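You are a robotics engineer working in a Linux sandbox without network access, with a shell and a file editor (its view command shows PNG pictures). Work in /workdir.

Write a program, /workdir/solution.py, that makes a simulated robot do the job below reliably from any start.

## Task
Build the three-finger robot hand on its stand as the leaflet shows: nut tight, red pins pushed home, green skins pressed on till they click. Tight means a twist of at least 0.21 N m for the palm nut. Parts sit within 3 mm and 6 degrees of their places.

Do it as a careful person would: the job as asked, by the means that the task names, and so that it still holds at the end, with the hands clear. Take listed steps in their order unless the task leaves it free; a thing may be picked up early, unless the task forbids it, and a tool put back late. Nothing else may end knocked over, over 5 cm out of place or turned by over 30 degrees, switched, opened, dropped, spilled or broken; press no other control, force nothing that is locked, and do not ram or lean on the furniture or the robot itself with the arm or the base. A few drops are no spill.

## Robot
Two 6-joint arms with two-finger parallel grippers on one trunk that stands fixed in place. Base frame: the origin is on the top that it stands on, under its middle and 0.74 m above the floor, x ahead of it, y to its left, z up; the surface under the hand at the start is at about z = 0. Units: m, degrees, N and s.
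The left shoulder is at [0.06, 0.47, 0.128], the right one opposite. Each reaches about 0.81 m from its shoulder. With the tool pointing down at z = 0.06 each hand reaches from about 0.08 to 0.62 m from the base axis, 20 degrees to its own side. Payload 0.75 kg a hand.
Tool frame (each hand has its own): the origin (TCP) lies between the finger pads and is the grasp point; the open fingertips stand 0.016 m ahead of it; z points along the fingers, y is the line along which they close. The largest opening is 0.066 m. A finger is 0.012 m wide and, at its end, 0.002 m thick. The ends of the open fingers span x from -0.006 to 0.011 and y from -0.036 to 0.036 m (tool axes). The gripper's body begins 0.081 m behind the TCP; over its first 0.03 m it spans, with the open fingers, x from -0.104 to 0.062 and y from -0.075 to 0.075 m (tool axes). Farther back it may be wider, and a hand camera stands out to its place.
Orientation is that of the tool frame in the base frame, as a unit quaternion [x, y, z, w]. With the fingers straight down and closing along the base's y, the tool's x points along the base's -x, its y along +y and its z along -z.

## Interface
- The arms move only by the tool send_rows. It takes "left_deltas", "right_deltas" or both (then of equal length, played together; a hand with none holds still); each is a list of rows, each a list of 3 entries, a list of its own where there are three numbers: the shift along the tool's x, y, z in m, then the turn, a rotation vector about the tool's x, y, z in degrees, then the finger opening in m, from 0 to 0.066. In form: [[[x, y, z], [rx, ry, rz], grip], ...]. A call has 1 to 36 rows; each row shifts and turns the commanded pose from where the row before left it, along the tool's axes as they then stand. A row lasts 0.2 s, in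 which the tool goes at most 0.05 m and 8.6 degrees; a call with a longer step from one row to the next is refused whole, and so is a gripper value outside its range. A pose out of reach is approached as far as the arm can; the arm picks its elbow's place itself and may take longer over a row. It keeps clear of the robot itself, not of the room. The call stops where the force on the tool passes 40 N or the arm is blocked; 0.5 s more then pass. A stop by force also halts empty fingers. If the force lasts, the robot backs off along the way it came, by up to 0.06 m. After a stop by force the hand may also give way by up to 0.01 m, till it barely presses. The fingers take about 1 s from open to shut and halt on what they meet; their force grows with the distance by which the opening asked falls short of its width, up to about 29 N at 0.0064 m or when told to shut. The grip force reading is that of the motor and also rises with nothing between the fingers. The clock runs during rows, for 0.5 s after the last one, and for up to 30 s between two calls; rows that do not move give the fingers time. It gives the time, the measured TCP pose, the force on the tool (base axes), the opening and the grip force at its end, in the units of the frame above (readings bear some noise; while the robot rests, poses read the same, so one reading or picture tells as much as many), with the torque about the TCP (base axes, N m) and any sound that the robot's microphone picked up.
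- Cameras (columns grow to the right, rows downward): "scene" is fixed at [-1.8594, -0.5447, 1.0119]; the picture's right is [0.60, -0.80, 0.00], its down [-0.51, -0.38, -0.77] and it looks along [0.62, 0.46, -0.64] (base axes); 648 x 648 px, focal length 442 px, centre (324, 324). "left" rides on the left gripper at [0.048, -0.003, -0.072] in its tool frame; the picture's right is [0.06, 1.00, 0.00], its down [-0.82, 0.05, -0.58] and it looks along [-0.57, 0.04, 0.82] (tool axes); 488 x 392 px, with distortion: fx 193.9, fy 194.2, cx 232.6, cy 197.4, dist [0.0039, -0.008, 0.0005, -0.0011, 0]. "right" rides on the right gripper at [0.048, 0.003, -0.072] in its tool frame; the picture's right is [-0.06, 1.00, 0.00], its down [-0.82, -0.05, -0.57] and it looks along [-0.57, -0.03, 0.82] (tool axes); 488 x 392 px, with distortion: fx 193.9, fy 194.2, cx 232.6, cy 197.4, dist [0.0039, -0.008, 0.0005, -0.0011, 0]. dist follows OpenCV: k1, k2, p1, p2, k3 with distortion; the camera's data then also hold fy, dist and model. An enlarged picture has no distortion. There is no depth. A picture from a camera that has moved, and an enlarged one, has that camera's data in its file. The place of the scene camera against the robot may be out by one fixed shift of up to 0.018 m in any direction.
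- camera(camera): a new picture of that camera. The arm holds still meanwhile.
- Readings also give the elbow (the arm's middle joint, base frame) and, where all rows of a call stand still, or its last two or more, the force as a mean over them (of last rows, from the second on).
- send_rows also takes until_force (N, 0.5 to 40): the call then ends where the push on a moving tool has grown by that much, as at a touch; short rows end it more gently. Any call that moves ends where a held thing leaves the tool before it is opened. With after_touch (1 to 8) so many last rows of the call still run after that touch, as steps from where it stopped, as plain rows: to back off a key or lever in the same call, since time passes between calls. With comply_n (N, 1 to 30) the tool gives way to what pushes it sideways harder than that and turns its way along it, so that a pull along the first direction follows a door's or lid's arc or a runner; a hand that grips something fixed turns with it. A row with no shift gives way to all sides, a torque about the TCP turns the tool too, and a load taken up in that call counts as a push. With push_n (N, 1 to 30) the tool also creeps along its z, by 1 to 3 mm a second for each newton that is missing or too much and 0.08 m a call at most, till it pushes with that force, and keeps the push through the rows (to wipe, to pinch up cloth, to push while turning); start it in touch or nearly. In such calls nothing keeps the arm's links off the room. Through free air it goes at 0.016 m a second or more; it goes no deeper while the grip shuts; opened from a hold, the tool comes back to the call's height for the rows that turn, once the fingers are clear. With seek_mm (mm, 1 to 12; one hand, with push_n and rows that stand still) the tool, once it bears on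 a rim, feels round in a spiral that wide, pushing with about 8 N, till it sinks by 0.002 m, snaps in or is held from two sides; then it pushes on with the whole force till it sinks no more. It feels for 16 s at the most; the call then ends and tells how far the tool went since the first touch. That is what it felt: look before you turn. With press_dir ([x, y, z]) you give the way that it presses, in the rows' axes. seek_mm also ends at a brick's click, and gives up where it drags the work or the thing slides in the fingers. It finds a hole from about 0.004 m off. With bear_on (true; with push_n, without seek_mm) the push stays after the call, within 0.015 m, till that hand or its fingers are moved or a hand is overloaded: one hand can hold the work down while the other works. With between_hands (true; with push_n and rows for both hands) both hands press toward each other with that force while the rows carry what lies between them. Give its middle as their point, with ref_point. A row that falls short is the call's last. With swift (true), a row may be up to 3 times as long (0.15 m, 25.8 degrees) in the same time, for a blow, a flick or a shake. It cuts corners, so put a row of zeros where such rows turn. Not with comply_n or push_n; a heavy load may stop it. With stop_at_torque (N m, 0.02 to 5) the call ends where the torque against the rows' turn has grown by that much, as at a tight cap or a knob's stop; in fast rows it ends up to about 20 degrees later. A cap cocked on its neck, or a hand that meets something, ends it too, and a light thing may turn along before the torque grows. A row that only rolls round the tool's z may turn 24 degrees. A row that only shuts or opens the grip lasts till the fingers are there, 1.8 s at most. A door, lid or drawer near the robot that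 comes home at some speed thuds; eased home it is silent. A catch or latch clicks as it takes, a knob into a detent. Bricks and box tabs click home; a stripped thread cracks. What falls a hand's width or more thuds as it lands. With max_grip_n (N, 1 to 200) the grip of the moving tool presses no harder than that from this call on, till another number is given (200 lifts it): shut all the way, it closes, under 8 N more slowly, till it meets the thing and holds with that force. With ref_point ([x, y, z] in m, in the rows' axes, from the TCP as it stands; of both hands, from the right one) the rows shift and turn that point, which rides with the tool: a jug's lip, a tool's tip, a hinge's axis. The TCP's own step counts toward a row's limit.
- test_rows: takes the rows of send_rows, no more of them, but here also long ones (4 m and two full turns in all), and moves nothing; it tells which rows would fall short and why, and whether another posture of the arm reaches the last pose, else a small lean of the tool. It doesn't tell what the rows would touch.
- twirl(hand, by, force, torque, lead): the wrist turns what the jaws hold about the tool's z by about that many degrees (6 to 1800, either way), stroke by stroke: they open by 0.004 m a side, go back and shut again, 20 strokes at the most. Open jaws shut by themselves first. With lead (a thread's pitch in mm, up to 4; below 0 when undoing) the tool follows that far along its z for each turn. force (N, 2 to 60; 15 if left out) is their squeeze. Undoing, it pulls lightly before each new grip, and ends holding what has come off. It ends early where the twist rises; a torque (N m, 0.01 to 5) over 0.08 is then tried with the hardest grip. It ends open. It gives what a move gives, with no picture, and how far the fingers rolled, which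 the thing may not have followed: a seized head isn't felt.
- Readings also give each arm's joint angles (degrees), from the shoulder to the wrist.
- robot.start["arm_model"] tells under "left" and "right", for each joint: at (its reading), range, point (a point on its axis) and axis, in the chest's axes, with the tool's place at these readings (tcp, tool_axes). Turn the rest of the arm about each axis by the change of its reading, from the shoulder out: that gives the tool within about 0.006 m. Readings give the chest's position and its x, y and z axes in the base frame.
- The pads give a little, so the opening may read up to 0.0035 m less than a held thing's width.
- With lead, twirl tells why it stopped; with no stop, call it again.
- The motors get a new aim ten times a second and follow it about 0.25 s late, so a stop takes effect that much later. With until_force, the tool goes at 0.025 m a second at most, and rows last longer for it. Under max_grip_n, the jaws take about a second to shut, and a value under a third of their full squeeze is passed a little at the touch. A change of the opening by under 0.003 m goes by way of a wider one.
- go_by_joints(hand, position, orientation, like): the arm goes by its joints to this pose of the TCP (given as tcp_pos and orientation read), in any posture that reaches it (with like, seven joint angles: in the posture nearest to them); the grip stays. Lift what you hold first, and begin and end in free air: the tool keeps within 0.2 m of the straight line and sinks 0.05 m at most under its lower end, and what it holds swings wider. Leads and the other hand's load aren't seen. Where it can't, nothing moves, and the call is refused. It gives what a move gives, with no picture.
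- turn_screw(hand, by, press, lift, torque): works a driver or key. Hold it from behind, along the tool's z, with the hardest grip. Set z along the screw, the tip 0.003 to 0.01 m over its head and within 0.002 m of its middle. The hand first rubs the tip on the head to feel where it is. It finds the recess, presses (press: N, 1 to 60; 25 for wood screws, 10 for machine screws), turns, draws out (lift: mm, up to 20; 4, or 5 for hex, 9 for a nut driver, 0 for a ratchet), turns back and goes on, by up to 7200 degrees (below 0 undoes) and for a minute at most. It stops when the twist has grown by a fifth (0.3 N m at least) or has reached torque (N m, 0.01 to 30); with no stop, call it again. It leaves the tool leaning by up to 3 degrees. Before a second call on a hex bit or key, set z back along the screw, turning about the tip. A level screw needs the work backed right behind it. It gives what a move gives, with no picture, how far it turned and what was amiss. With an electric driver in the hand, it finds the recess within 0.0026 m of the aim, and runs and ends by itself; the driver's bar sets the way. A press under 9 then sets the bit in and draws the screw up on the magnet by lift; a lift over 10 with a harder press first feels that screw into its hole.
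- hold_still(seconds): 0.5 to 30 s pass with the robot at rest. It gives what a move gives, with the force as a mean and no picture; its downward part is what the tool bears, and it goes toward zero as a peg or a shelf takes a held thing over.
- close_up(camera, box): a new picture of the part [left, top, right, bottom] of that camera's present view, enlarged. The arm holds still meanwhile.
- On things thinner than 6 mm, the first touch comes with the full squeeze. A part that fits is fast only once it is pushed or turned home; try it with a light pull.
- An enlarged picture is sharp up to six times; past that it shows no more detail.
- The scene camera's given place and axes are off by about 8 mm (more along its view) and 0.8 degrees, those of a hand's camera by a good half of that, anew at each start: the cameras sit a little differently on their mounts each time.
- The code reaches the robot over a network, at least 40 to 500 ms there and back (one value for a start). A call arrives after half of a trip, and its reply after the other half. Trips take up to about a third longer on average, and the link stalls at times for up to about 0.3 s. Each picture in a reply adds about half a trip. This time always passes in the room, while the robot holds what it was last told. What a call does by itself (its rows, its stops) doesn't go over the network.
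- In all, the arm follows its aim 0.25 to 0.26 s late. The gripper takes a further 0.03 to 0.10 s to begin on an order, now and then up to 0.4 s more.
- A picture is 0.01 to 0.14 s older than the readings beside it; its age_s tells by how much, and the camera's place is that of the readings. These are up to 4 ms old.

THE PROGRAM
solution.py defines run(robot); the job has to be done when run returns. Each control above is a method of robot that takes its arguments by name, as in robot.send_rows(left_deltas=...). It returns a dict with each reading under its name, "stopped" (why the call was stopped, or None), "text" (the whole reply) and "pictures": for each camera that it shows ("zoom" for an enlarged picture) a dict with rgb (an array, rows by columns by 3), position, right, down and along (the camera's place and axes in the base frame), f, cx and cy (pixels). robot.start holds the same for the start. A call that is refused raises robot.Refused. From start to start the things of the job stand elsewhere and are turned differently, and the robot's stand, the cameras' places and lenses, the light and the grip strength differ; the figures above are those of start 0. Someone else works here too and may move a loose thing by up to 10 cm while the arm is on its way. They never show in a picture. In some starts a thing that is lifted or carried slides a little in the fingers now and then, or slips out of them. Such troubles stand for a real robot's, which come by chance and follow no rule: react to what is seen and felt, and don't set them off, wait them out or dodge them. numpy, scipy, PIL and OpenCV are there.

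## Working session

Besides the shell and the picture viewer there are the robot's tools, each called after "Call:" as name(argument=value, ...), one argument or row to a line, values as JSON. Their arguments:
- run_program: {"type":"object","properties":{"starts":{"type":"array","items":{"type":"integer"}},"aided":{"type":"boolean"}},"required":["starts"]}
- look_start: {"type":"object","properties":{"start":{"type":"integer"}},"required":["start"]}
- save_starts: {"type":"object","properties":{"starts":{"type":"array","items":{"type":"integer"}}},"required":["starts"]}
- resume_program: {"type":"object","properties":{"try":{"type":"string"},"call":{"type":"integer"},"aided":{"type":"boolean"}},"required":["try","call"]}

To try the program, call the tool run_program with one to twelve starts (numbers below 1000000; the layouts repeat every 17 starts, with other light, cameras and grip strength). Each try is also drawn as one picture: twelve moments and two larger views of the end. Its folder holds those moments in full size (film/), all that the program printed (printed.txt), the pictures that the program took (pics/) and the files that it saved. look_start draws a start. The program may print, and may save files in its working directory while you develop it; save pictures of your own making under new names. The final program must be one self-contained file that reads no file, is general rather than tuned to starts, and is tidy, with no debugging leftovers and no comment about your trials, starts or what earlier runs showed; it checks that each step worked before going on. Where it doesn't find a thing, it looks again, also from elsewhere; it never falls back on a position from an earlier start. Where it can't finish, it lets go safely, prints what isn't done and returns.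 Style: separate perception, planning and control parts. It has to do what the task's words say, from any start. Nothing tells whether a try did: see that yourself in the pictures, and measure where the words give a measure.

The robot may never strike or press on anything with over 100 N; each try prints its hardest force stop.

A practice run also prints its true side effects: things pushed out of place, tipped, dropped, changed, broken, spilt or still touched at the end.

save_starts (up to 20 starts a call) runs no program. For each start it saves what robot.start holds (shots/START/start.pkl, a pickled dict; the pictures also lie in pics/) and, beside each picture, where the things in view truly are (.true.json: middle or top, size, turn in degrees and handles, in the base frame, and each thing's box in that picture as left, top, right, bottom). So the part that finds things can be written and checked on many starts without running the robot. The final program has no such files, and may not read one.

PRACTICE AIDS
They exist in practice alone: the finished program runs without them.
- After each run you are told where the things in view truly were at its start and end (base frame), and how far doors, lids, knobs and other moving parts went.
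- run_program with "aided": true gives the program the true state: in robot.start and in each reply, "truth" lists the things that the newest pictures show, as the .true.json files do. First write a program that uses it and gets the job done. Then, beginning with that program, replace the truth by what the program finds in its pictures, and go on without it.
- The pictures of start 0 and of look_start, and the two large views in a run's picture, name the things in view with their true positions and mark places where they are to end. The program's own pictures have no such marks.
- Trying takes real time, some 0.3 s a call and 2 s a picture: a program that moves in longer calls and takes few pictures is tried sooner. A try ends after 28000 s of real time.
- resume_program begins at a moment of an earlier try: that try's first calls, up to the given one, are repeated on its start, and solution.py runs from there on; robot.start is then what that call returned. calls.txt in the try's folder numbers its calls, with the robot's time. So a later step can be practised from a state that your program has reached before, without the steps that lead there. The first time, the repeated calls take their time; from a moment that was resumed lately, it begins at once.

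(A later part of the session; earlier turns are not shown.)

```bash
cd /workdir && cat src/d_plan.py src/d_eye.py
```

```text
# ======================================================================================
# Planning: grasps and ways
# ======================================================================================

PIN_SHORT = 8.0     # how far short of home a pin is let go, to be pushed the rest of the way
OPEN = 66.0


def pointing_down(yaw, pitch=0.0):
    """The tool's turn when its camera faces this way and its fingers lean that far the same way."""
    return spin(z=yaw) @ spin(y=180 - pitch)


def raised(pose, height):
    return shift(z=height) @ pose


class Approach:
    """The straight way along which one point of the hand comes to its goal; the axis points back from there."""

    def __init__(self, tool, point, axis=(0, 0, 1)):
        self.tool, self.point, self.axis = tool, np.asarray(point, float), np.asarray(axis, float)

    def at(self, gap):
        return shift(*self.axis * gap) @ self.tool

    def miss(self, pose):
        """How far the point still has to go with the hand in this pose, and how far it is beside the way."""
        miss = carry(pose, self.point) - carry(self.tool, self.point)
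        return miss @ self.axis, np.linalg.norm(np.cross(miss, self.axis))

    def aside(self, step):
        """One of the ways on a spiral round this one, turned a little as well."""
        goal, size = carry(self.tool, self.point), np.sqrt(step)
        across = carry(frame(turn=137.5 * step * self.axis), unit(np.cross(self.axis, (1, 1, 1))))
        moved = frame(goal + 0.25 * size * across, 0.22 * size * np.sin(2 * step) * self.axis)
        return Approach(moved @ shift(*-goal) @ self.tool, self.point, self.axis)


class Clutter:
    """The things on the bench, of which the hand has to keep clear."""

    def __init__(self, shape):
        self.shape, self.points = shape, shape.surface()[::2]

    def room(self, tool, solids, points):
        return min(solids.clearance(carry(inverse(tool), self.points)), self.shape.clearance(carry(tool, points)))

    def body_cost(self, tool):
        """0 when the gripper's body is well clear with the tool in this pose, above 100 when it is not clear."""
        room = self.room(tool, GRIPPER, BODY)
        return 100.0 * (room < 4) + max(0, 16 - room) / 3

    def crowding(self, tool, gap):
        """The same for the whole hand, whose fingers may brush against something."""
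        room = self.room(tool, make_fingers(round(gap)), slab((-2, 8), (-gap / 2, gap / 2), [TIPS]))
        return self.body_cost(tool) + 2 * max(0, 2 - room) + 8 * max(0, -1 - room)


def mast_room(tool):
    """How far the gripper's body stays from the mast and the leaflet."""
    return SURROUNDINGS.clearance(carry(tool, BODY))


def base_room(arm, tool, gap):
    """How far the fingers stay from the base of their own arm."""
    points = carry(tool, finger_points(gap))
    return np.maximum(np.linalg.norm(points[:, :2] - arm.linkage.points[0, :2], axis=1) - 110, points[:, 2] - 88).min()


def route(start, goal, height, berth, roll):
    """Positions of the tool, a row each, and the share of its turn: up, round the mast at this distance, and down."""
    ends = np.array([start[:3, 3], goal[:3, 3]])
    radii, angles = np.linalg.norm(ends[:, :2], axis=1), np.arctan2(ends[:, 1], ends[:, 0])
    wide = roll > 30 or abs(angles[1] - angles[0]) > 0.6
    swing, heights = np.maximum(radii, berth if wide else berth - 165), np.maximum(ends[:, 2], height)
    stops = np.array([(radii[0], angles[0], ends[0, 2], 0), (radii[0], angles[0], heights[0], 0),
                      (swing[0], angles[0], heights[0], 0), (swing[1], angles[1], heights[1], 1),
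                      (radii[1], angles[1], heights[1], 1), (radii[1], angles[1], ends[1, 2], 1)])
    rows = []
    for one, other in zip(stops, stops[1:]):
        change = np.abs(other - one)
        length = np.linalg.norm(change[:3] * (1, swing.max(), 1))
        count = int(np.ceil(max(length / 22, change[3] * roll / 5.5) - 1e-6))
        shares = np.arange(1, count + 1) / max(count, 1)
        for radius, angle, z, share in one + (shares - np.sin(2 * np.pi * shares) / 20)[:, None] * (other - one):
            rows.append(((radius * np.cos(angle), radius * np.sin(angle), z), share))
    return rows or [(ends[1], 1.0)]


def strain(arm, tool, gap=40.0):
    """How awkward a pose of the tool is for the arm: 0 when easy, above 100 when it cannot be had."""
    joints = arm.calibration.joints_for(tool)
    if joints is None:
        return 1000.0
    room, stretch, mast = arm.linkage.room(joints), arm.linkage.stretch(joints), mast_room(tool)
    base = min(base_room(arm, pose, gap) for pose in (tool, arm.linkage.pose(joints)))
    bend, floor = joints[4], carry(tool, BODY)[:, 2].min()
    barred = room < 4 or stretch > 0.985 or mast < 3 or base < 1 or bend < 15 or floor < 14
    return (100.0 * barred + max(0, 20 - room) / 4 + max(0, stretch - 0.89) * 70 + max(0, 25 - mast) / 4
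            + max(0, 10 - base) / 1.5 + max(0, 30 - bend) / 5 + max(0, 25 - floor) / 5)


def viewpoint(arm, target, distance, aside=0.0, slant=0.0):
    """A pose from which the camera sees the target clear of the fingers, at about this slant."""
    shoulder = arm.linkage.points[0]
    ahead = np.degrees(np.arctan2(*(target - shoulder)[1::-1]))
    poses = [(abs(pitch - slant) / 10 + abs(turn) / 30,
              shift(*target) @ pointing_down(ahead + aside + turn, pitch) @ shift(-28, 0, 72 - distance))
             for pitch in (0, 10, 20, 30, 40) for turn in range(-100, 101, 25)]
    return min(poses, key=lambda entry: entry[0] + strain(arm, entry[1]))[1]


def has_toppled(kind, resting):
    return kind is not PIN and lean(resting) > 45


def grasps(kind, resting):
    """The ways to hold a part, as (cost, the tool's pose in the part's frame, the width between the fingers)."""
    if kind is PIN:
        head = inverse(resting) @ shift(*carry(resting, (0, 0, 7))) @ spin(z=heading(resting @ spin(y=90)))
        ways = ((0, 0, 18), (0.5, 0, 14), (2, 0, 10), (3, 180, -16), (3.5, 180, -12), (5, 180, -8))
        return [(cost + roll ** 2 / 120, head @ spin(x=roll) @ shift(z=abs(roll) / 20 - 3) @ pointing_down(yaw, pitch)
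                 @ shift(-PAD, 0, -TIPS), kind.width) for roll in (0, 10, -10, 16, -16, 22, -22) for cost, yaw, pitch in ways]
    across, depth, lower = 0.0 if kind is NUT else PAD, 0.0, [0]
    if has_toppled(kind, resting):      # the hand leans one way to take it, and the other way to stand it up
        up, across, depth = np.degrees(np.arctan2(resting[2, 1], resting[2, 0])), PAD, 4.0
        if kind.turns:
            up, lower = 90 * round(up / 90), [0, 11, 22][:2 + (kind is LINK)]
        ways = [(abs(tilt - 40) / 10, up + 90 + 90 * sense, sense * (lean(resting) - tilt))
                for tilt in range(0, 60, 7) for sense in (1, -1)]
    elif kind is COVER:                 # with one window straight ahead, the camera sees through all three
        ways = [(abs(pitch) / 4 + yaw % 120 / 6, yaw, pitch) for yaw in range(0, 360, 60) for pitch in (0, 7, -7, 14, -14)]
    else:
        pitches = (0,) if kind is NUT else (0, 10, -10, 20, -20, 30)
        ways = [(abs(pitch) / 8, yaw, pitch) for yaw in range(0, 360, 90 if kind.turns else 30) for pitch in pitches]
    return [(cost + down / 5, shift(z=kind.tips + depth - down) @ pointing_down(yaw, pitch) @ shift(-across, 0, depth - TIPS),
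             21.85 if kind in (KNUCKLE, LINK) and yaw % 180 else kind.width) for cost, yaw, pitch in ways for down in lower]


def seatings(kind, seat, held):
    """The poses in which a part that is held so may go onto its seat."""
    if kind is PIN:
        up, level = -held[2, :3], seat[2, :3]
        upright = np.degrees(np.arctan2(level[1], level[0]) - np.arctan2(up[1], up[0]))
        return [seat @ spin(z=upright + turn) for turn in range(-40, 41, 5)]
    return [seat @ spin(z=turn) for turn in kind.turns or range(0, 360, 15)]


def hovering(kind, seat, skyline):
    """Where a part waits, clear of all that is built, before it goes onto its seat."""
    if kind is PIN:
        return raised(seat @ shift(z=kind.plunge + 9), 25)
    return raised(seat, max(skyline + 10 - seat[2, 3] - kind.foot, kind.plunge + 15))


def best_seating(arm, kind, seat, clutter, skyline, held):
    """Of those poses, the easiest for the arm, with its cost."""
    fingers = finger_points(kind.width + kind.release - 1, 4)

    def cost(pose):
        tool = pose @ inverse(held)
        reach = max(strain(arm, tool), strain(arm, hovering(kind, pose, skyline) @ inverse(held)))
        if reach >= 100:
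            return reach
        room = clutter.shape.clearance(carry(pose @ shift(z=PIN_SHORT * (kind is PIN)) @ inverse(held), fingers))
        crowding, tilt = clutter.body_cost(tool) + 2 * max(0, (1 if kind is COVER else 5) - room), 180 - lean(tool)
        leaning = tilt / 40 + max(0, tilt - 30) / 5 + 100 * (kind is NUT and tilt > 8)
        return reach + crowding + leaning + abs(wrap(heading(tool) - 180)) / 120

    return min(((cost(pose), pose) for pose in seatings(kind, seat, held)), key=lambda entry: entry[0])


def best_setting_down(arm, kind, slot, clutter, held):
    """Of the poses in which a held part can be set down in its slot, the easiest for the arm, with its cost."""
    def cost(pose):
        tool = pose @ inverse(held)
        reach = max(strain(arm, raised(tool, height)) for height in (0, 45))
        return reach + clutter.crowding(tool, kind.width + kind.release) + abs(wrap(heading(tool) - 180)) / 120

    return min(((cost(pose), pose) for pose in seatings(kind, slot, held)), key=lambda entry: entry[0])


def best_laying_down(arm, stand, clutter):
    """A pose of the tool, leaning as it does now, over a free part of the bench beside the stand."""
    leaning, side = frame(turn=turn_of(arm.pose)), np.sign(arm.linkage.points[0, 1])
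    poses = [shift(stand[0, 3] + x, stand[1, 3] + side * y, 30) @ spin(z=turn) @ leaning
             for x, y in ((90, 120), (100, 170), (60, 130)) for turn in range(0, 360, 30)]
    return min(poses, key=lambda tool: strain(arm, tool) + clutter.crowding(tool, OPEN))


def choose_grasp(arm, part, resting, clutter, onward):
    """The grasp that suits the place where the part rests and, by the cost that onward gives, the next one."""
    options, best, least = [], None, 100
    for cost, grasp, width in grasps(part.kind, resting):
        tool, gap = resting @ grasp, width + part.kind.spare
        cost += max(strain(arm, raised(tool, height), gap) for height in (0, 60))
        cost += clutter.crowding(tool, gap) + abs(wrap(heading(tool) - 180)) / 180
        cost += 6 * sum(np.abs(turn_of(inverse(other) @ grasp)).max() < 3 for other in part.tried)
        options.append((cost, grasp, width))
    for cost, grasp, width in sorted(options, key=lambda entry: entry[0]):
        if cost < least:
            further, state = onward(inverse(grasp))
            if cost + further < least:
                best, least = (grasp, width, state), cost + further
    if best is None:
        raise Trouble("no grasp is within reach")
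    return best


def stroke_ends(arm):
    """How far the hand can turn back and on about its own axis, clear of the mast and of the joint's ends."""
    def free(angle):
        return abs(arm.joints[5] + angle * arm.linkage.handedness) < 165 and mast_room(arm.pose @ spin(z=angle)) > 10

    back = on = 0
    while free(back - 5):
        back -= 5
    while free(on + 5):
        on += 5
    return back, on


# ======================================================================================
# Perception: where the hand truly is, and where things are against it
# ======================================================================================

IN_SLOT = (6, 6, 0.7, 0.3, 0.3, 3)     # the leeway of a part in its place in the kit,
LEVEL = (6, 6, 4, 0.4, 0.4, 8)          # of one that rests on some level face,
ASKEW = (6, 6, 5, 6, 6, 8)              # and of one that leans on something


class Calibration:
    """A Kalman filter over the joints' offsets, the fingers' place on the wrist and one landmark's pose."""

    LANDMARK = slice(12, 18)

    def __init__(self, linkage):
        self.linkage = linkage
        self.state = np.zeros(18)
        self.doubt = np.diag(np.square([0.5, 0.7, 1.0, 2.5, 2.5, 2.5, 1.5, 1.5, 1.5, 0.6, 0.6, 0.6] + [1.0] * 6))
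        self.anchor, self.joints = np.eye(4), None

    def tool(self, joints, state=None):
        state = self.state if state is None else state
        return self.linkage.pose(joints + state[:6]) @ frame(state[6:9], state[9:12])

    def joints_for(self, goal, near=None):
        goal = goal @ inverse(frame(self.state[6:9], self.state[9:12]))
        joints = self.linkage.posture(goal) if near is None else self.linkage.solve(goal, near + self.state[:6])
        return None if joints is None else joints - self.state[:6]

    def landmark(self, state=None):
        state = self.state if state is None else state
        return self.anchor @ frame(state[12:15], state[15:18])

    def adopt(self, pose):
        """Begins with a new landmark, of which it is known only that it rests level on the bench."""
        self.anchor, self.joints = shift(*pose[:2, 3]) @ spin(z=heading(pose)), None
        self.state[self.LANDMARK] = self.doubt[self.LANDMARK] = self.doubt[:, self.LANDMARK] = 0
        self.doubt[self.LANDMARK, self.LANDMARK] = np.diag(np.square([50, 50, 1.2, 0.2, 0.2, 20]))

    def learn(self, joints, mount, fit):
        """Takes in a sighting of the landmark, unless it shows that the landmark has been moved."""
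        def misfit(state):
            return offset_of(inverse(self.landmark(state)) @ self.tool(joints, state) @ mount @ fit.pose)

        if self.joints is not None:
            travel = np.linalg.norm(joints - self.joints)
            drift = np.array([0.1, 0.1, 0.1, 0.02, 0.02, 0.04]) * np.sqrt(0.5 + travel / 4)
            self.doubt[self.LANDMARK, self.LANDMARK] += np.diag(np.square(drift))
        self.joints, prior = joints, self.state.copy()
        noise = fit.doubt + np.diag(np.square([0.12, 0.12, 0.15, 0.06, 0.06, 0.06]))
        for _ in range(3):
            error = misfit(self.state)
            slope = np.array([misfit(self.state + 1e-3 * axis) - error for axis in np.eye(18)]).T / 1e-3
            error, weights = error + slope @ (prior - self.state), np.linalg.inv(slope @ self.doubt @ slope.T + noise)
            gain = self.doubt @ slope.T @ weights
            self.state = prior - gain @ error
        if error @ weights @ error > 150:
            self.state = prior
            return False
        self.doubt -= gain @ slope @ self.doubt
        self.doubt = (self.doubt + self.doubt.T) / 2
        return True


class Eye:
    """The camera of one hand."""

    def __init__(self, robot, arm):
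        self.robot, self.arm = robot, arm
        data = robot.start["pictures"][arm.side]
        nominal = np.eye(4)
        nominal[:3, :3] = Rotation.from_matrix(np.array([data["right"], data["down"], data["along"]]).T).as_matrix()
        nominal[:3, 3] = np.array(data["position"]) * 1000
        self.lens = Picture(data)
        self.mount = find_mount(self.lens, arm.gap, inverse(arm.pose) @ nominal)

    @property
    def pose(self):
        return self.arm.pose @ self.mount

    def fingers(self):
        return make_fingers(round(self.arm.gap, 1)), inverse(self.mount)

    def take(self, points, margin=6.0, detail=12.0):
        """An enlarged picture round these points of the camera's frame."""
        size = self.lens.size
        pixels = np.clip(self.lens.project(points), 0, size)
        scale = self.lens.f / np.median(points[:, 2])
        low, high = pixels.min(0) - margin * scale, pixels.max(0) + margin * scale
        span = size * np.clip(max(*((high - low) / size), scale / detail), 1 / 6, 1)
        corner = np.clip((low + high - span) / 2, 0, size - span)
        box = [int(round(value)) for value in (*corner, *(corner + span))]
        return Picture(self.robot.close_up(camera=self.arm.side, box=box)["pictures"]["zoom"])

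    def overview(self, shape, pose, reach):
        """A picture of all the places to which a shape may have slid from this pose."""
        corners = np.array([(x, y, 0) for x in (-reach, reach) for y in (-reach, reach)])
        points = (carry(pose, shape.surface())[::20, None] + corners).reshape(-1, 3)
        return self.take(carry(inverse(self.pose), points))

    def search(self, shape, poses, reach, blockers=()):
        """Finds a landmark anywhere within reach of the first pose; blockers are in the camera's frame."""
        picture, back = self.overview(shape, poses[0], reach), inverse(self.pose)
        fits = [fit_shape(shape, back @ pose, picture, (20, 20, 10, 3, 3, 6), (10, 7, 5, 3, 2), blockers=blockers)
                for pose in scan_for(shape, poses, self.pose, picture, reach, blockers)[:5]]
        return max(fits, key=lambda fit: fit.score * np.sqrt(fit.count), default=Fit(back @ poses[0]))

    def spot(self, kind, place, reach, blockers):
        """Finds a loose part anywhere within reach of a place, by a close look at the likeliest spots."""
        shape, best = kind.shape, Fit(np.eye(4))
        poses = [shift(*place) @ pose for pose in restings(kind, kind.tilts[:3])]
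        found = scan_for(shape, poses, self.pose, self.overview(shape, shift(*place), reach), reach, blockers, 2, kind.colour)
        for likely in distinct(shape, found, (22, 360), 4):
            best = max(best, self.make_out(kind, (*shape.middle(likely)[:2, 3], place[2]), blockers), key=Fit.evidence)
            if best.score > 0.75:
                break
        return best

    def make_out(self, kind, place, blockers):
        """How a loose part lies at about this place."""
        shape, camera, back, fits = kind.shape, self.pose, inverse(self.pose), [Fit(np.eye(4))]
        size = kind.top - kind.foot
        picture = self.take(carry(back @ shift(*place), slab((-size / 2, size / 2), (-size / 2, size / 2), (0, 25))), 12, shape.detail)
        poses = [shift(*place) @ pose for pose in restings(kind, kind.tilts)]
        for pose in distinct(shape, scan_for(shape, poses, camera, picture, 18, blockers, 4, kind.colour), (5, 15), 16):
            fits += fits_from([None], shape, back @ pose, picture, (LEVEL, ASKEW), back @ shape.middle(pose), blockers)
        fits.sort(key=Fit.evidence, reverse=True)
        if fits[0].score < 0.8:
            fits += [polish(shape, fit, picture, camera, blockers) for fit in fits[:3] if fit.count]
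        for fit in fits * bool(kind.colour):
            fit.score += 0.3 * (colour_share(kind, fit.pose, picture) - fit.score)
        return max(fits, key=Fit.evidence)

    def sight(self, shape, pose, leeway, blockers=(), reach=12.0, about=None, guesses=(), lowest=-np.inf):
        """Fits a shape that is expected at this pose in the camera's frame or at other guesses, give or take reach.

        lowest: how far along its own z it can at the least be from that pose.
        """
        points = carry(pose, visible_edges(shape, pose, blockers)[0])
        points = points[self.lens.holds(self.lens.project(points))]
        if len(points) < 12:
            return Fit(pose)
        picture = self.take(points, max(reach / 2, 3), shape.detail)
        pixels = int(reach * picture.f / np.median(points[:, 2]))
        starts = [start for guess in (pose, *guesses) for start in slide_onto(shape, guess, picture, pixels, blockers)]
        fits = [fit for fit in fits_from(starts, shape, pose, picture, leeway, about, blockers)
                if (inverse(pose) @ fit.pose)[2, 3] > lowest]
        return max(fits, key=lambda fit: fit.score, default=Fit(pose))
```

```bash
cd /workdir && cat src/e_control.py; cat dev/devtools.py
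```

```text
# ======================================================================================
# Control: one arm with its soft, sticky joints
# ======================================================================================

STIFFNESS = np.array([43, 265, 227, 78, 37, 10.4])      # of the joints, in N m a radian


class Trouble(Exception):
    """A step did not work."""


class Linkage:
    """The kinematics of one arm, in the terms of its own readings."""

    def __init__(self, start, side):
        model = start["arm_model"][side]
        self.used = [i for i, axis in enumerate(model["axis"]) if np.linalg.norm(axis) > 0.5]
        chest = np.eye(4)
        chest[:3, :3], chest[:3, 3] = np.array(start["chest axes"]).T, np.array(start["chest position"]) * 1000
        self.home = np.array(model["at"])[self.used]
        self.limits = np.array(model["range"])[self.used]
        self.points = carry(chest, np.array(model["point"])[self.used] * 1000)
        self.axes = unit(np.array(model["axis"])[self.used] @ chest[:3, :3].T)
        self.tool = chest @ frame(np.array(model["tcp"]) * 1000,
                                  Rotation.from_matrix(np.array(model["tool_axes"]).T).as_rotvec(degrees=True))
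        self.handedness = np.sign(self.axes[5] @ self.tool[:3, 2])

    def _chain(self, joints):
        pose, points, axes = np.eye(4), [], []
        for point, axis, angle in zip(self.points, self.axes, joints - self.home):
            points.append(carry(pose, point))
            axes.append(pose[:3, :3] @ axis)
            step = frame(turn=axis * angle)
            step[:3, 3] = point - step[:3, :3] @ point
            pose = pose @ step
        return pose @ self.tool, np.array(points), np.array(axes)

    def pose(self, joints):
        return self._chain(joints)[0]

    def jacobian(self, joints):
        pose, points, axes = self._chain(joints)
        return np.vstack([np.radians(np.cross(axes, pose[:3, 3] - points)).T, axes.T])

    def solve(self, goal, near):
        """The joint angles for a pose, found from a posture near it."""
        joints = np.array(near, float)
        for _ in range(60):
            pose, points, axes = self._chain(joints)
            error = np.r_[goal[:3, 3] - pose[:3, 3], turn_of(goal @ inverse(pose))]
            if np.abs(error).max() < 1e-4:
                return joints
            jacobian = np.vstack([np.radians(np.cross(axes, pose[:3, 3] - points)).T, axes.T])
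            step = np.linalg.solve(jacobian.T @ jacobian + 1e-4 * np.eye(6), jacobian.T @ error)
            joints += step * min(1.0, 20 / np.abs(step).max())
        return None

    def within_stops(self, joints):
        """The posture itself, or else one short of the end stops with the same place for the tool, turned a little."""
        low, high = self.limits[:, 0] + 2, self.limits[:, 1] - 2
        if self.room(joints) >= 2:
            return joints
        back = inverse(self.pose(joints))
        return least_squares(lambda other: offset_of(back @ self.pose(other)) * (5, 5, 5, 1, 1, 1),
                             np.clip(joints, low, high), bounds=(low, high), max_nfev=30).x

    def posture(self, goal):
        """The elbow-up joint angles for a pose that points roughly down, or None."""
        sense = self.axes[0, 2]
        azimuth = np.degrees(np.arctan2(*(goal[:2, 3] - self.points[0, :2])[::-1]))
        joints = np.array([sense * azimuth, 0, 100, 0, 80, 0.0])
        upright = self.pose(joints)
        joints[5] = self.handedness * heading(inverse(upright) @ goal)
        joints = self.solve(goal, joints)
        return None if joints is None else wrap(joints)

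    def stretch(self, joints):
        """The distance from shoulder to wrist, as a share of the longest."""
        shoulder, elbow, _, wrist = self._chain(joints)[1][1:5]
        return np.linalg.norm(wrist - shoulder) / (np.linalg.norm(elbow - shoulder) + np.linalg.norm(wrist - elbow))

    def drawn_in(self, pose):
        """The pose itself, or else leaning outward as far as it takes for the wrist to be within reach."""
        shoulder, elbow, _, wrist = self.points[1:5]
        longest = np.linalg.norm(elbow - shoulder) + np.linalg.norm(wrist - elbow)
        wrist, pose = carry(inverse(self.tool), wrist), pose.copy()
        step = frame(turn=0.25 * unit(np.cross(pose[:3, 3] - shoulder, (0, 0, 1))))[:3, :3]
        for _ in range(160):
            if np.linalg.norm(carry(pose, wrist) - shoulder) < 0.986 * longest:
                break
            pose[:3, :3] = step @ pose[:3, :3]
        return pose

    def reach(self, joints):
        """How far out from the shoulder the wrist is."""
        points = self._chain(joints)[1]
        return np.linalg.norm((points[4] - points[1])[:2])

    def room(self, joints):
        """How far the posture stays from the nearest end stop."""
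        if joints is None:
            return -180.0
        return np.minimum(joints - self.limits[:, 0], self.limits[:, 1] - joints).min()


class Friction:
    """How far each joint's command has to lead it before it breaks loose; learnt from where moves end."""

    def __init__(self, linkage):
        self.linkage = linkage
        self.scale = np.ones(6)
        self.doubt = np.tile(np.diag([0.2 ** 2, 0.2 ** 2]), (6, 1, 1))      # of each joint's command and scale

    def sag(self, joints):
        """The lead that makes up for the arm's weight."""
        return np.array([0, (105 - self.linkage.reach(joints)) / 290, -0.37, 0, 0, 0])

    def band(self, joints):
        return self.scale * (0.15, 0.3 + self.linkage.reach(joints) / 555, 0.42, 0.1, 0.2, 0.18)

    def lose_track(self):
        self.doubt[:, 0, 1] = self.doubt[:, 1, 0] = 0
        self.doubt[:, 0, 0] = 0.3 ** 2

    def learn(self, joints, travel, way, lead):
        """After a free move that pulled joints this way with this lead: how far the command is out."""
        usual, error = self.band(joints) / self.scale, np.zeros(6)
        scatter = np.square(np.linalg.pinv(self.linkage.jacobian(joints))) @ np.square([0.55] * 3 + [0.1] * 3)
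        self.doubt += np.diag([0.02 + 0.002 * travel, 0.005 + 0.0003 * travel]) ** 2
        for j in np.flatnonzero(way):
            slope = np.array([1.0, way[j] * usual[j]])
            gain = self.doubt[j] @ slope / (slope @ self.doubt[j] @ slope + scatter[j] + 0.06 ** 2)
            error[j], growth = gain * (lead[j] - way[j] * usual[j] * self.scale[j])
            self.scale[j] = np.clip(self.scale[j] + growth, 0.5, 2.0)
            self.doubt[j] -= np.outer(gain, slope @ self.doubt[j])
        return error


class Arm:
    """Moves one hand. Its poses are true ones: the readings mended by the calibration."""

    def __init__(self, robot, side):
        self.robot, self.side = robot, side
        self.linkage = Linkage(robot.start, side)
        self.calibration = Calibration(self.linkage)
        self.friction = Friction(self.linkage)
        self.heard = []
        self.read(robot.start)
        self.command = self.joints + 0.75 * self.friction.sag(self.joints)
        self.opening = min(self.gap, OPEN)

    def read(self, reply):
        self.reply = reply
        pose = np.eye(4)
        pose[:3, :3] = Rotation.from_quat(reply[self.side + "_orientation"]).as_matrix()
        pose[:3, 3] = np.array(reply[self.side + "_tcp_pos"]) * 1000
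        rough = np.array(reply[self.side + "_joint angles"])[self.linkage.used]
        exact = self.linkage.solve(pose, rough)
        self.joints = rough if exact is None else exact
        self.gap = reply[self.side + "_finger_gap"] * 1000
        self.force = np.array(reply[self.side + "_force"])
        self.heard += [reply["heard"]] if reply.get("heard") else []
        self.twist = np.array(reply[self.side + "_torque"]) @ pose[:3, 2]
        return reply

    @property
    def pose(self):
        return self.calibration.tool(self.joints)

    def send(self, commands, **options):
        """Plays commanded postures, a row each, from the command that stands."""
        poses = [self.linkage.pose(joints) for joints in [self.command] + list(commands)]
        steps = []
        for one, other in zip(poses, poses[1:]):
            step = offset_of(inverse(one) @ other)
            count = int(max(np.linalg.norm(step[:3]) / 45, np.linalg.norm(step[3:]) / 8)) + 1
            stops = [frame(share * step[:3], share * step[3:]) for share in np.linspace(0, 1, count + 1)]
            steps += [offset_of(inverse(last) @ stop).round(5) for last, stop in zip(stops, stops[1:])]
        return self.send_steps(steps, commands[-1], **options)

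    def send_steps(self, steps, command, **options):
        """Plays steps of the tool that lead to this commanded posture; tells whether all of them ran."""
        rows = [[(step[:3] / 1000).tolist(), step[3:].tolist(), self.opening / 1000] for step in steps]
        for first in range(0, len(rows), 36):
            try:
                reply = self.read(self.robot.send_rows(**{self.side + "_deltas": rows[first:first + 36]}, **options))
            except self.robot.Refused as refusal:
                raise Trouble(f"a move was refused: {refusal}")
            if reply["stopped"]:
                self.start_afresh()
                return False
        self.command = command
        return True

    def start_afresh(self):
        """After a stop the robot takes the pose that it has as its command."""
        self.command = self.joints.copy()
        self.friction.lose_track()

    def relax(self):
        """Takes off whatever force the command still puts on the hand."""
        self.send([self.joints + self.friction.sag(self.joints)] * 3)

    def grip(self, opening):
        self.opening = float(np.clip(opening, 0, OPEN))
        self.send([self.command])

    def play(self, path, free=True, ease=True, load=np.zeros(6)):
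        """Follows postures with the command leading by the friction; with ease it ends with the joints slack."""
        friction, before = self.friction, self.joints
        last, way, commands = before, np.zeros(6), []
        for row, joints in enumerate(path, 1):
            moving = np.abs(joints - last) > 0.06
            way, last = np.where(moving, np.sign(joints - last), way), np.where(moving, joints, last)
            commands.append(joints + friction.sag(joints) + way * friction.band(joints) + load * row / len(path))
        pace = np.abs(path[-1] - ([before] * 3 + list(path))[-4]).max()
        slack = [path[-1] + friction.sag(path[-1])] * ease
        if not self.send(commands + commands[-1:] * int(np.clip(2 + pace / 1.5, 2, 7)) + slack):
            raise Trouble(f"a move was stopped: {self.reply['stopped']}")
        if free:
            if np.abs(path[-1] - self.joints).max() > 4:
                self.start_afresh()
                raise Trouble("a move fell short")
            moved = self.joints - before
            slid = (np.abs(moved) > 0.3) | (way * (path[-1] - self.joints) > 0.3)
            lead = commands[-1] - self.joints - friction.sag(self.joints)
            self.command = self.command - friction.learn(self.joints, np.abs(moved).max(), way * slid, lead)

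    def posture_for(self, pose, near):
        joints = self.calibration.joints_for(self.linkage.drawn_in(pose), near)
        if self.linkage.room(joints) < 1:
            raise Trouble("a pose is out of the arm's reach")
        return joints

    def path_through(self, poses, speed):
        """Postures, a row each, along straight lines through these poses."""
        path, pose = [self.joints], self.pose
        for goal in poses:
            step = offset_of(inverse(pose) @ goal)
            count = int(max(np.linalg.norm(step[:3]) / (0.2 * speed), np.linalg.norm(step[3:]) / 6)) + 1
            for share in np.arange(1, count + 1) / count:
                path.append(self.posture_for(pose @ frame(share * step[:3], share * step[3:]), path[-1]))
            pose = goal
        return path[1:]

    def move(self, *poses, speed=80.0, **options):
        self.play(self.path_through(poses, speed), **options)

    def path_round(self, goal, height, berth):
        """Postures, a row each, to a distant pose; none if they would pass an end stop by much."""
        end, path = self.posture_for(goal, None), []
        for position, share in route(self.pose, goal, height, berth, np.abs(end - self.joints)[3:].max()):
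            joints = self.joints + share * (end - self.joints)
            pose = self.calibration.tool(joints)
            pose[:3, 3] = position
            path.append(self.calibration.joints_for(self.linkage.drawn_in(pose), joints))
        return list(map(self.linkage.within_stops, path)) if min(map(self.linkage.room, path)) > -25 else []

    def travel(self, goal, height):
        """Goes to a distant pose, at this height at least and clear of the mast and the leaflet."""
        needed = min(6, mast_room(self.pose) - 2, mast_room(goal) - 2)
        for berth, higher in ((165, 0), (210, 0), (250, 0), (165, 80), (230, 80)):
            path = self.path_round(goal, height + higher, berth)
            if path and min(mast_room(self.calibration.tool(joints)) for joints in path) > needed:
                return self.play(path)
        raise Trouble("there is no clear way for the arm")

    def roll(self, angle, pace, rest=2, **options):
        """Turns the last joint alone, clockwise as the tool points, by this many degrees a row."""
        count, command = max(1, int(np.ceil(abs(angle) / pace))), self.command.copy()
        command[5] += angle * self.linkage.handedness
        return self.send_steps(np.outer([angle / count] * count + [0.0] * rest, np.eye(6)[5]), command, **options)

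    # ---- along an approach; a gap is what is left of it ----

    def left_of(self, way):
        return way.miss(self.pose)[0]

    def settle(self, way, gap, within, **options):
        """Nudges the hand till it is at this gap and that near the way, asking less each time."""
        for slack in np.linspace(1, 3, 11):
            along, beside = way.miss(self.pose)
            if beside < within * slack and abs(along - gap) < 1.2 * slack:
                break
            self.move(way.at(gap), speed=40, **options)

    def lower(self, way, goal):
        """Goes on in short steps, and so with a light force, as long as the hand follows; gives the gap."""
        aimed = gap = self.left_of(way)
        while aimed > goal and gap < aimed + 2.3:
            aimed = max(gap - 7, goal)
            self.move(way.at(aimed), speed=12, free=False, ease=False)
            gap = self.left_of(way)
        return gap

    def peck(self, way, rim, steps):
        """Starts what is held into a hole whose rim is at this gap; on the rim it lifts and tries a little aside.

        Gives the way on which it went in, or None.
        """
        for step in steps:
            beside = way.aside(step)
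            self.settle(beside, rim + 3, 0.7)
            if self.lower(beside, max(rim - 10, 0)) < 0.8 * rim - 1:
                return beside
            self.move(Approach(self.pose, way.point, way.axis).at(rim + 3 - self.left_of(way)), speed=30, free=False)
        return None

    def press(self, way, goal, force):
        """Goes on towards this gap and presses with a force, which stays on; gives the gap."""
        jacobian = self.linkage.jacobian(self.joints)
        levers = np.degrees(jacobian[:3].T) + np.cross(jacobian[3:].T, self.pose[:3, :3] @ way.point)
        load = np.degrees(levers @ way.axis * -force / 1000 / STIFFNESS)
        path = self.path_through([way.at(goal)], 15)
        self.play(path + path[-1:] * (4 - len(path)), free=False, ease=False, load=load)
        return self.left_of(way)


# ---- dev only ----
import pickle, time
np.set_printoptions(precision=2, suppress=True, linewidth=200)
def log(*a):
    with open("log.txt", "a") as f: print(*a, file=f)
_n = [0]
def snapshot(pic, items, blockers=(), name=""):
    im = cv2.resize(pic.rgb, None, fx=1.5, fy=1.5, interpolation=cv2.INTER_CUBIC)
    for shape, pose in items:
        pts, px, nr = edges_in(pic, pose, *visible_edges(shape, pose, blockers))
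        if not len(pts): continue
        d, t = pic.crossings(px, nr, 2)
        ok = ((np.abs(d) < 1) & (t > 0.25)).any(1)
        for (u, v), o in zip((px + 0.5) * 1.5 - 0.5, ok):
            cv2.circle(im, (int(round(u * 16)), int(round(v * 16))), 12, (0, 255, 0) if o else (255, 0, 255), -1, cv2.LINE_AA, 4)
    im = np.ascontiguousarray(im[::-1, ::-1, ::-1])
    _n[0] += 1
    cv2.putText(im, "%d %s" % (_n[0], name), (4, 18), 0, 0.6, (0, 255, 255), 2)
    cv2.imwrite("v%03d.jpg" % _n[0], im)
    return _n[0]
_take, _sight, _search, _send = Eye.take, Eye.sight, Eye.search, Arm.send_steps
def take(self, *a, **k):
    self.last = _take(self, *a, **k); _taken.append(self.last); del _taken[:-8]; return self.last
_taken = []
def sight(self, shape, pose, leeway, blockers=(), reach=12.0, about=None, guesses=(), lowest=-np.inf):
    self.last = None
    k = dict(reach=reach, about=about, guesses=guesses, lowest=lowest)
    fit = _sight(self, shape, pose, leeway, blockers, **k)
    if self.last is not None:
        n = snapshot(self.last, [(shape, fit.pose)], blockers, "%.2f" % fit.score)
        pickle.dump((self.last.rgb, self.last.f, self.last.centre, vars(shape), pose, leeway, [(vars(b), p) for b, p in blockers], k, fit.pose, self.pose), open("s%03d.pkl" % n, "wb"))
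        log("  sight v%03d x%.1f score %.2f n %d" % (n, self.last.f / 194, fit.score, fit.count), "off", offset_of(inverse(pose) @ fit.pose))
    return fit
def search(self, shape, poses, reach, blockers=(), **k):
    t = time.process_time()
    fit = _search(self, shape, poses, reach, blockers, **k)
    n = snapshot(self.last, [(shape, fit.pose)], blockers, "search %.2f" % fit.score)
    pickle.dump((self.last.rgb, self.last.f, self.last.centre, vars(shape), poses, reach, [(vars(b), p) for b, p in blockers], k, fit.pose, self.pose), open("s%03d.pkl" % n, "wb"))
    log("  search v%03d score %.2f n %d" % (n, fit.score, fit.count), offset_of(self.pose @ fit.pose), "%.1fs" % (time.process_time() - t))
    return fit
_spot, _overview = Eye.spot, Eye.overview
def overview(self, *a):
    self.wide = _overview(self, *a); return self.wide
def spot(self, kind, place, reach, blockers):
    t = time.process_time(); _taken.clear(); shape = kind.shape
    fit = _spot(self, kind, place, reach, blockers)
    poses = [shift(*place) @ restings(kind, kind.tilts[:1])[0]]
    n = snapshot(self.wide, [(shape, fit.pose)], blockers, "spot %.2f" % fit.score)
    pickle.dump((self.wide.rgb, self.wide.f, self.wide.centre, vars(shape), poses, reach, [(vars(b), p) for b, p in blockers], {"close": [(q.rgb, q.f, q.centre) for q in _taken[1:]]}, fit.pose, self.pose), open("s%03d.pkl" % n, "wb"))
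    if fit.count: snapshot(max(_taken[1:], key=lambda q: -np.abs(q.project(shape.middle(fit.pose)[:3, 3]) - q.size / 2).max()), [(shape, fit.pose)], blockers, "spot close")
    log("SPOT v%03d score %.2f n %d" % (n, fit.score, fit.count), shape.middle(self.pose @ fit.pose)[:3, 3], "lean %.0f" % lean(self.pose @ fit.pose), "looks %d %.1fs" % (len(_taken) - 1, time.process_time() - t))
    return fit
Eye.spot, Eye.overview = spot, overview
def send(self, commands, command, **k):
    went = _send(self, commands, command, **k)
    r = self.reply
    extra = [l for l in r["text"].split("\n") if not l.startswith(("left", "right", "chest", "clock", "truth"))]
    log("    t%.0f %s rows %d at" % (r["clock"], self.side[0], len(commands)), self.pose[:3, 3], "lead", self.command - self.joints - self.friction.sag(self.joints), "F", self.force, "gap %.1f" % self.gap, "tw %.2f" % self.twist, k or "", r["stopped"] or "", " ".join(extra)[:300])
    return went
Eye.take, Eye.sight, Eye.search, Arm.send_steps = take, sight, search, send

import io, base64, zlib
class Counted:
    def __init__(self, robot, n=0):
        self._r, self.n, self.start, self.Refused = robot, n, robot.start, robot.Refused
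        self.seen_truth = {}
    def __getattr__(self, name):
        f = getattr(self._r, name)
        def g(**k):
            r = f(**k); self.n += 1
            snd = {k2: v for k2, v in r.items() if not k2.startswith(("left", "right", "chest")) and k2 not in ("clock", "text", "pictures", "truth", "stopped")}
            if name == "close_up" and r.get("truth"):
                with open("truth.txt", "a") as f2:
                    for e in r["truth"]: print(self.n, "t%.0f" % r.get("clock", -1), "v%03d" % (_n[0] + 1), e["name"], np.array(e["centre"]) * 1000, e.get("yaw"), e.get("tilt"), file=f2)
            snd.pop("stops so far", None)
            if snd and name != "close_up": log("  EXTRA", self.n, str(snd)[:300])
            if name not in ("send_rows", "close_up", "camera"):
                extra = [l for l in r["text"].split("\n") if not l.startswith(("left", "right", "chest", "clock", "truth"))]
                log("  CALL", self.n, name, k, r.get("stopped"), " | ".join(extra)[:600])
            return r
        return g
KINDS = {k.name: k for k in (KNUCKLE, COVER, NUT, LINK, PIN, CORE, SKIN)}
def checkpoint(robot, obj, parts, name):
    class P(pickle.Pickler):
        def persistent_id(self, o):
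            if o is robot: return ("robot",)
            if isinstance(o, type) and globals().get(o.__name__) is o and o is not Rotation: return ("class", o.__name__)
            if isinstance(o, Kind): return ("kind", o.name)
            if isinstance(o, Part): return ("part", [p is o for p in parts].index(True), {k: v for k, v in vars(o).items() if k not in ("kind", "seat", "slot", "onto") and not (k == "rest" and v is o.slot)})
            if isinstance(o, Picture): return ("lens", o.f, o.centre, o.size)
            if isinstance(o, dict) and "pictures" in o: return ("reply",)
    b = io.BytesIO(); P(b).dump(obj)
    open("ck_%s_%d.bin" % (name, robot.n), "wb").write(zlib.compress(b.getvalue()))
    log("CHECKPOINT", name, robot.n)
def restore(robot, blob, parts):
    class U(pickle.Unpickler):
        def persistent_load(self, i):
            if i[0] == "robot": return robot
            if i[0] == "class": return globals()[i[1]]
            if i[0] == "kind": return KINDS[i[1]]
            if i[0] == "part": vars(parts[i[1]]).update(i[2]); return parts[i[1]]
            if i[0] == "reply": return robot.start
            p = Picture.__new__(Picture); p.f, p.centre, p.size = i[1:]; return p
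    return U(io.BytesIO(zlib.decompress(base64.b64decode(blob)))).load()
def truth_of(robot, name=None):
    r = robot.camera(camera="scene")
    return [(t["name"], t["centre"], t["yaw"], t["tilt"], t["foot_top_z"]) for t in r.get("truth", []) if name is None or name in t["name"]]
RESUME = None


def _wrap(cls, name, after=None, before=None):
    f = getattr(cls, name)
    def g(self, *a, **k):
        if before: before(self, *a)
        try:
            r = f(self, *a, **k)
        except Trouble as t:
            log("TROUBLE in", name, t); raise
        if after: after(self, r, *a)
        return r
    setattr(cls, name, g)
def _begin(h, p, *a): log("PART", p.kind.name, h.everything.index(p), p.state, "t%.0f" % h.arm.reply["clock"], "call", h.arm.robot.n)
for _m in ("fetch", "fit", "finish", "look_for", "put_back", "lay_down"): _wrap(Hand, _m, before=_begin)
_wrap(Hand, "take_hold", lambda h, r, *a: log("HOLD", r, a[0].state, offset_of(h.held) if r else "", "gap %.1f" % h.arm.gap, h.arm.reply[h.arm.side + "_grasp_force"], "lean %.0f" % (180 - lean(h.arm.pose)), "base %.0f" % base_room(h.arm, h.arm.pose, 35), h.arm.joints))
def _mis(arm, way):
    m = carry(arm.pose, way.point) - carry(way.tool, way.point)
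    return "gap %.1f beside %s" % (m @ way.axis, m - (m @ way.axis) * way.axis)
_wrap(Hand, "aim", lambda h, way, p, turn: log("AIMED", _mis(h.arm, way), "lean %.0f" % (180 - lean(h.arm.pose)), "room %.1f" % h.built().clearance(carry(way.at(PIN_SHORT * (p.kind is PIN)), finger_points(h.arm.gap, 4))), "strain %.1f" % strain(h.arm, h.arm.pose), "stand", h.stand[:2, 3], "%.1f" % heading(h.stand), "scale", h.arm.friction.scale))
_wrap(Arm, "lower", lambda a, r, way, g: log("LOWER to %.0f" % g, _mis(a, way)))
_wrap(Arm, "peck", lambda a, r, way, *x: log("ENTER" if r else "MISS", _mis(a, way)))
_wrap(Hand, "play_of", lambda h, r, parts: log("PLAY", (carry(r, parts[0].seat[:3, 3] * (len(parts) == 1)) - parts[0].seat[:3, 3] * (len(parts) == 1))[:2], "%.2f" % heading(r)) if parts else None)
_wrap(Arm, "settle", lambda a, r, way, g, w: log("  settled at %.1f" % g, _mis(a, way)))
_wrap(Hand, "press", lambda h, r, p, way: log("PRESS", _mis(h.arm, way), h.arm.heard))
_wrap(Hand, "inspect", lambda h, r, p: log("INSPECT", None if r is None else offset_of(r)))
_wrap(Hand, "regrip_nut", lambda h, r, *a: log("REGRIP", "%.2f" % r, "gap %.1f" % h.arm.gap))
_wrap(Hand, "tighten", lambda h, r: log("TWIST %.3f" % r))
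_wrap(Calibration, "learn", lambda c, r, *a: None if r else log("  learn refused", c.state[:12]))
_install, _run, _hands = install, run, []
def install(hand, part):
    if hand not in _hands: _hands.append(hand)
    if part.state == "built": return
    _install(hand, part)
    checkpoint(hand.arm.robot, _hands, hand.everything, "%02d" % hand.everything.index(part))
def resume(robot):
    palm, digits = leaflet()
    parts = palm + digits
    hands = restore(robot, RESUME[1], parts)
    for k, (side, board, share) in enumerate((("left", make_knuckle_kit(), palm), ("right", make_finger_kit(), digits))):
        if k + 1 < len(hands): continue
        if k < len(hands):
            hand = hands[k]; hand.board, hand.parts, hand.everything = board, share, parts
        else:
            hand = Hand(robot, side, board, share, parts); hand.find_kit(); hand.find_stand(stand)
        _hands[:] = hands[:k]
        try:
            for part in share: install(hand, part)
        finally:
            leave(hand)
        stand = hand.stand
def final_truth(robot):
    seen = dict(robot.seen_truth)
    for e in robot.camera(camera="scene").get("truth", []):
        log("END", e["name"], np.array(e["centre"]) * 1000, e.get("yaw"), e.get("tilt"))
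def run(robot):
    import traceback
    robot = Counted(robot, RESUME[0] if RESUME else 0)
    try:
        (main if "main" in globals() else resume if RESUME else _run)(robot)
    except Exception as e:
        log(traceback.format_exc())
        print("EXC", repr(e)[:150])
    final_truth(robot)
```

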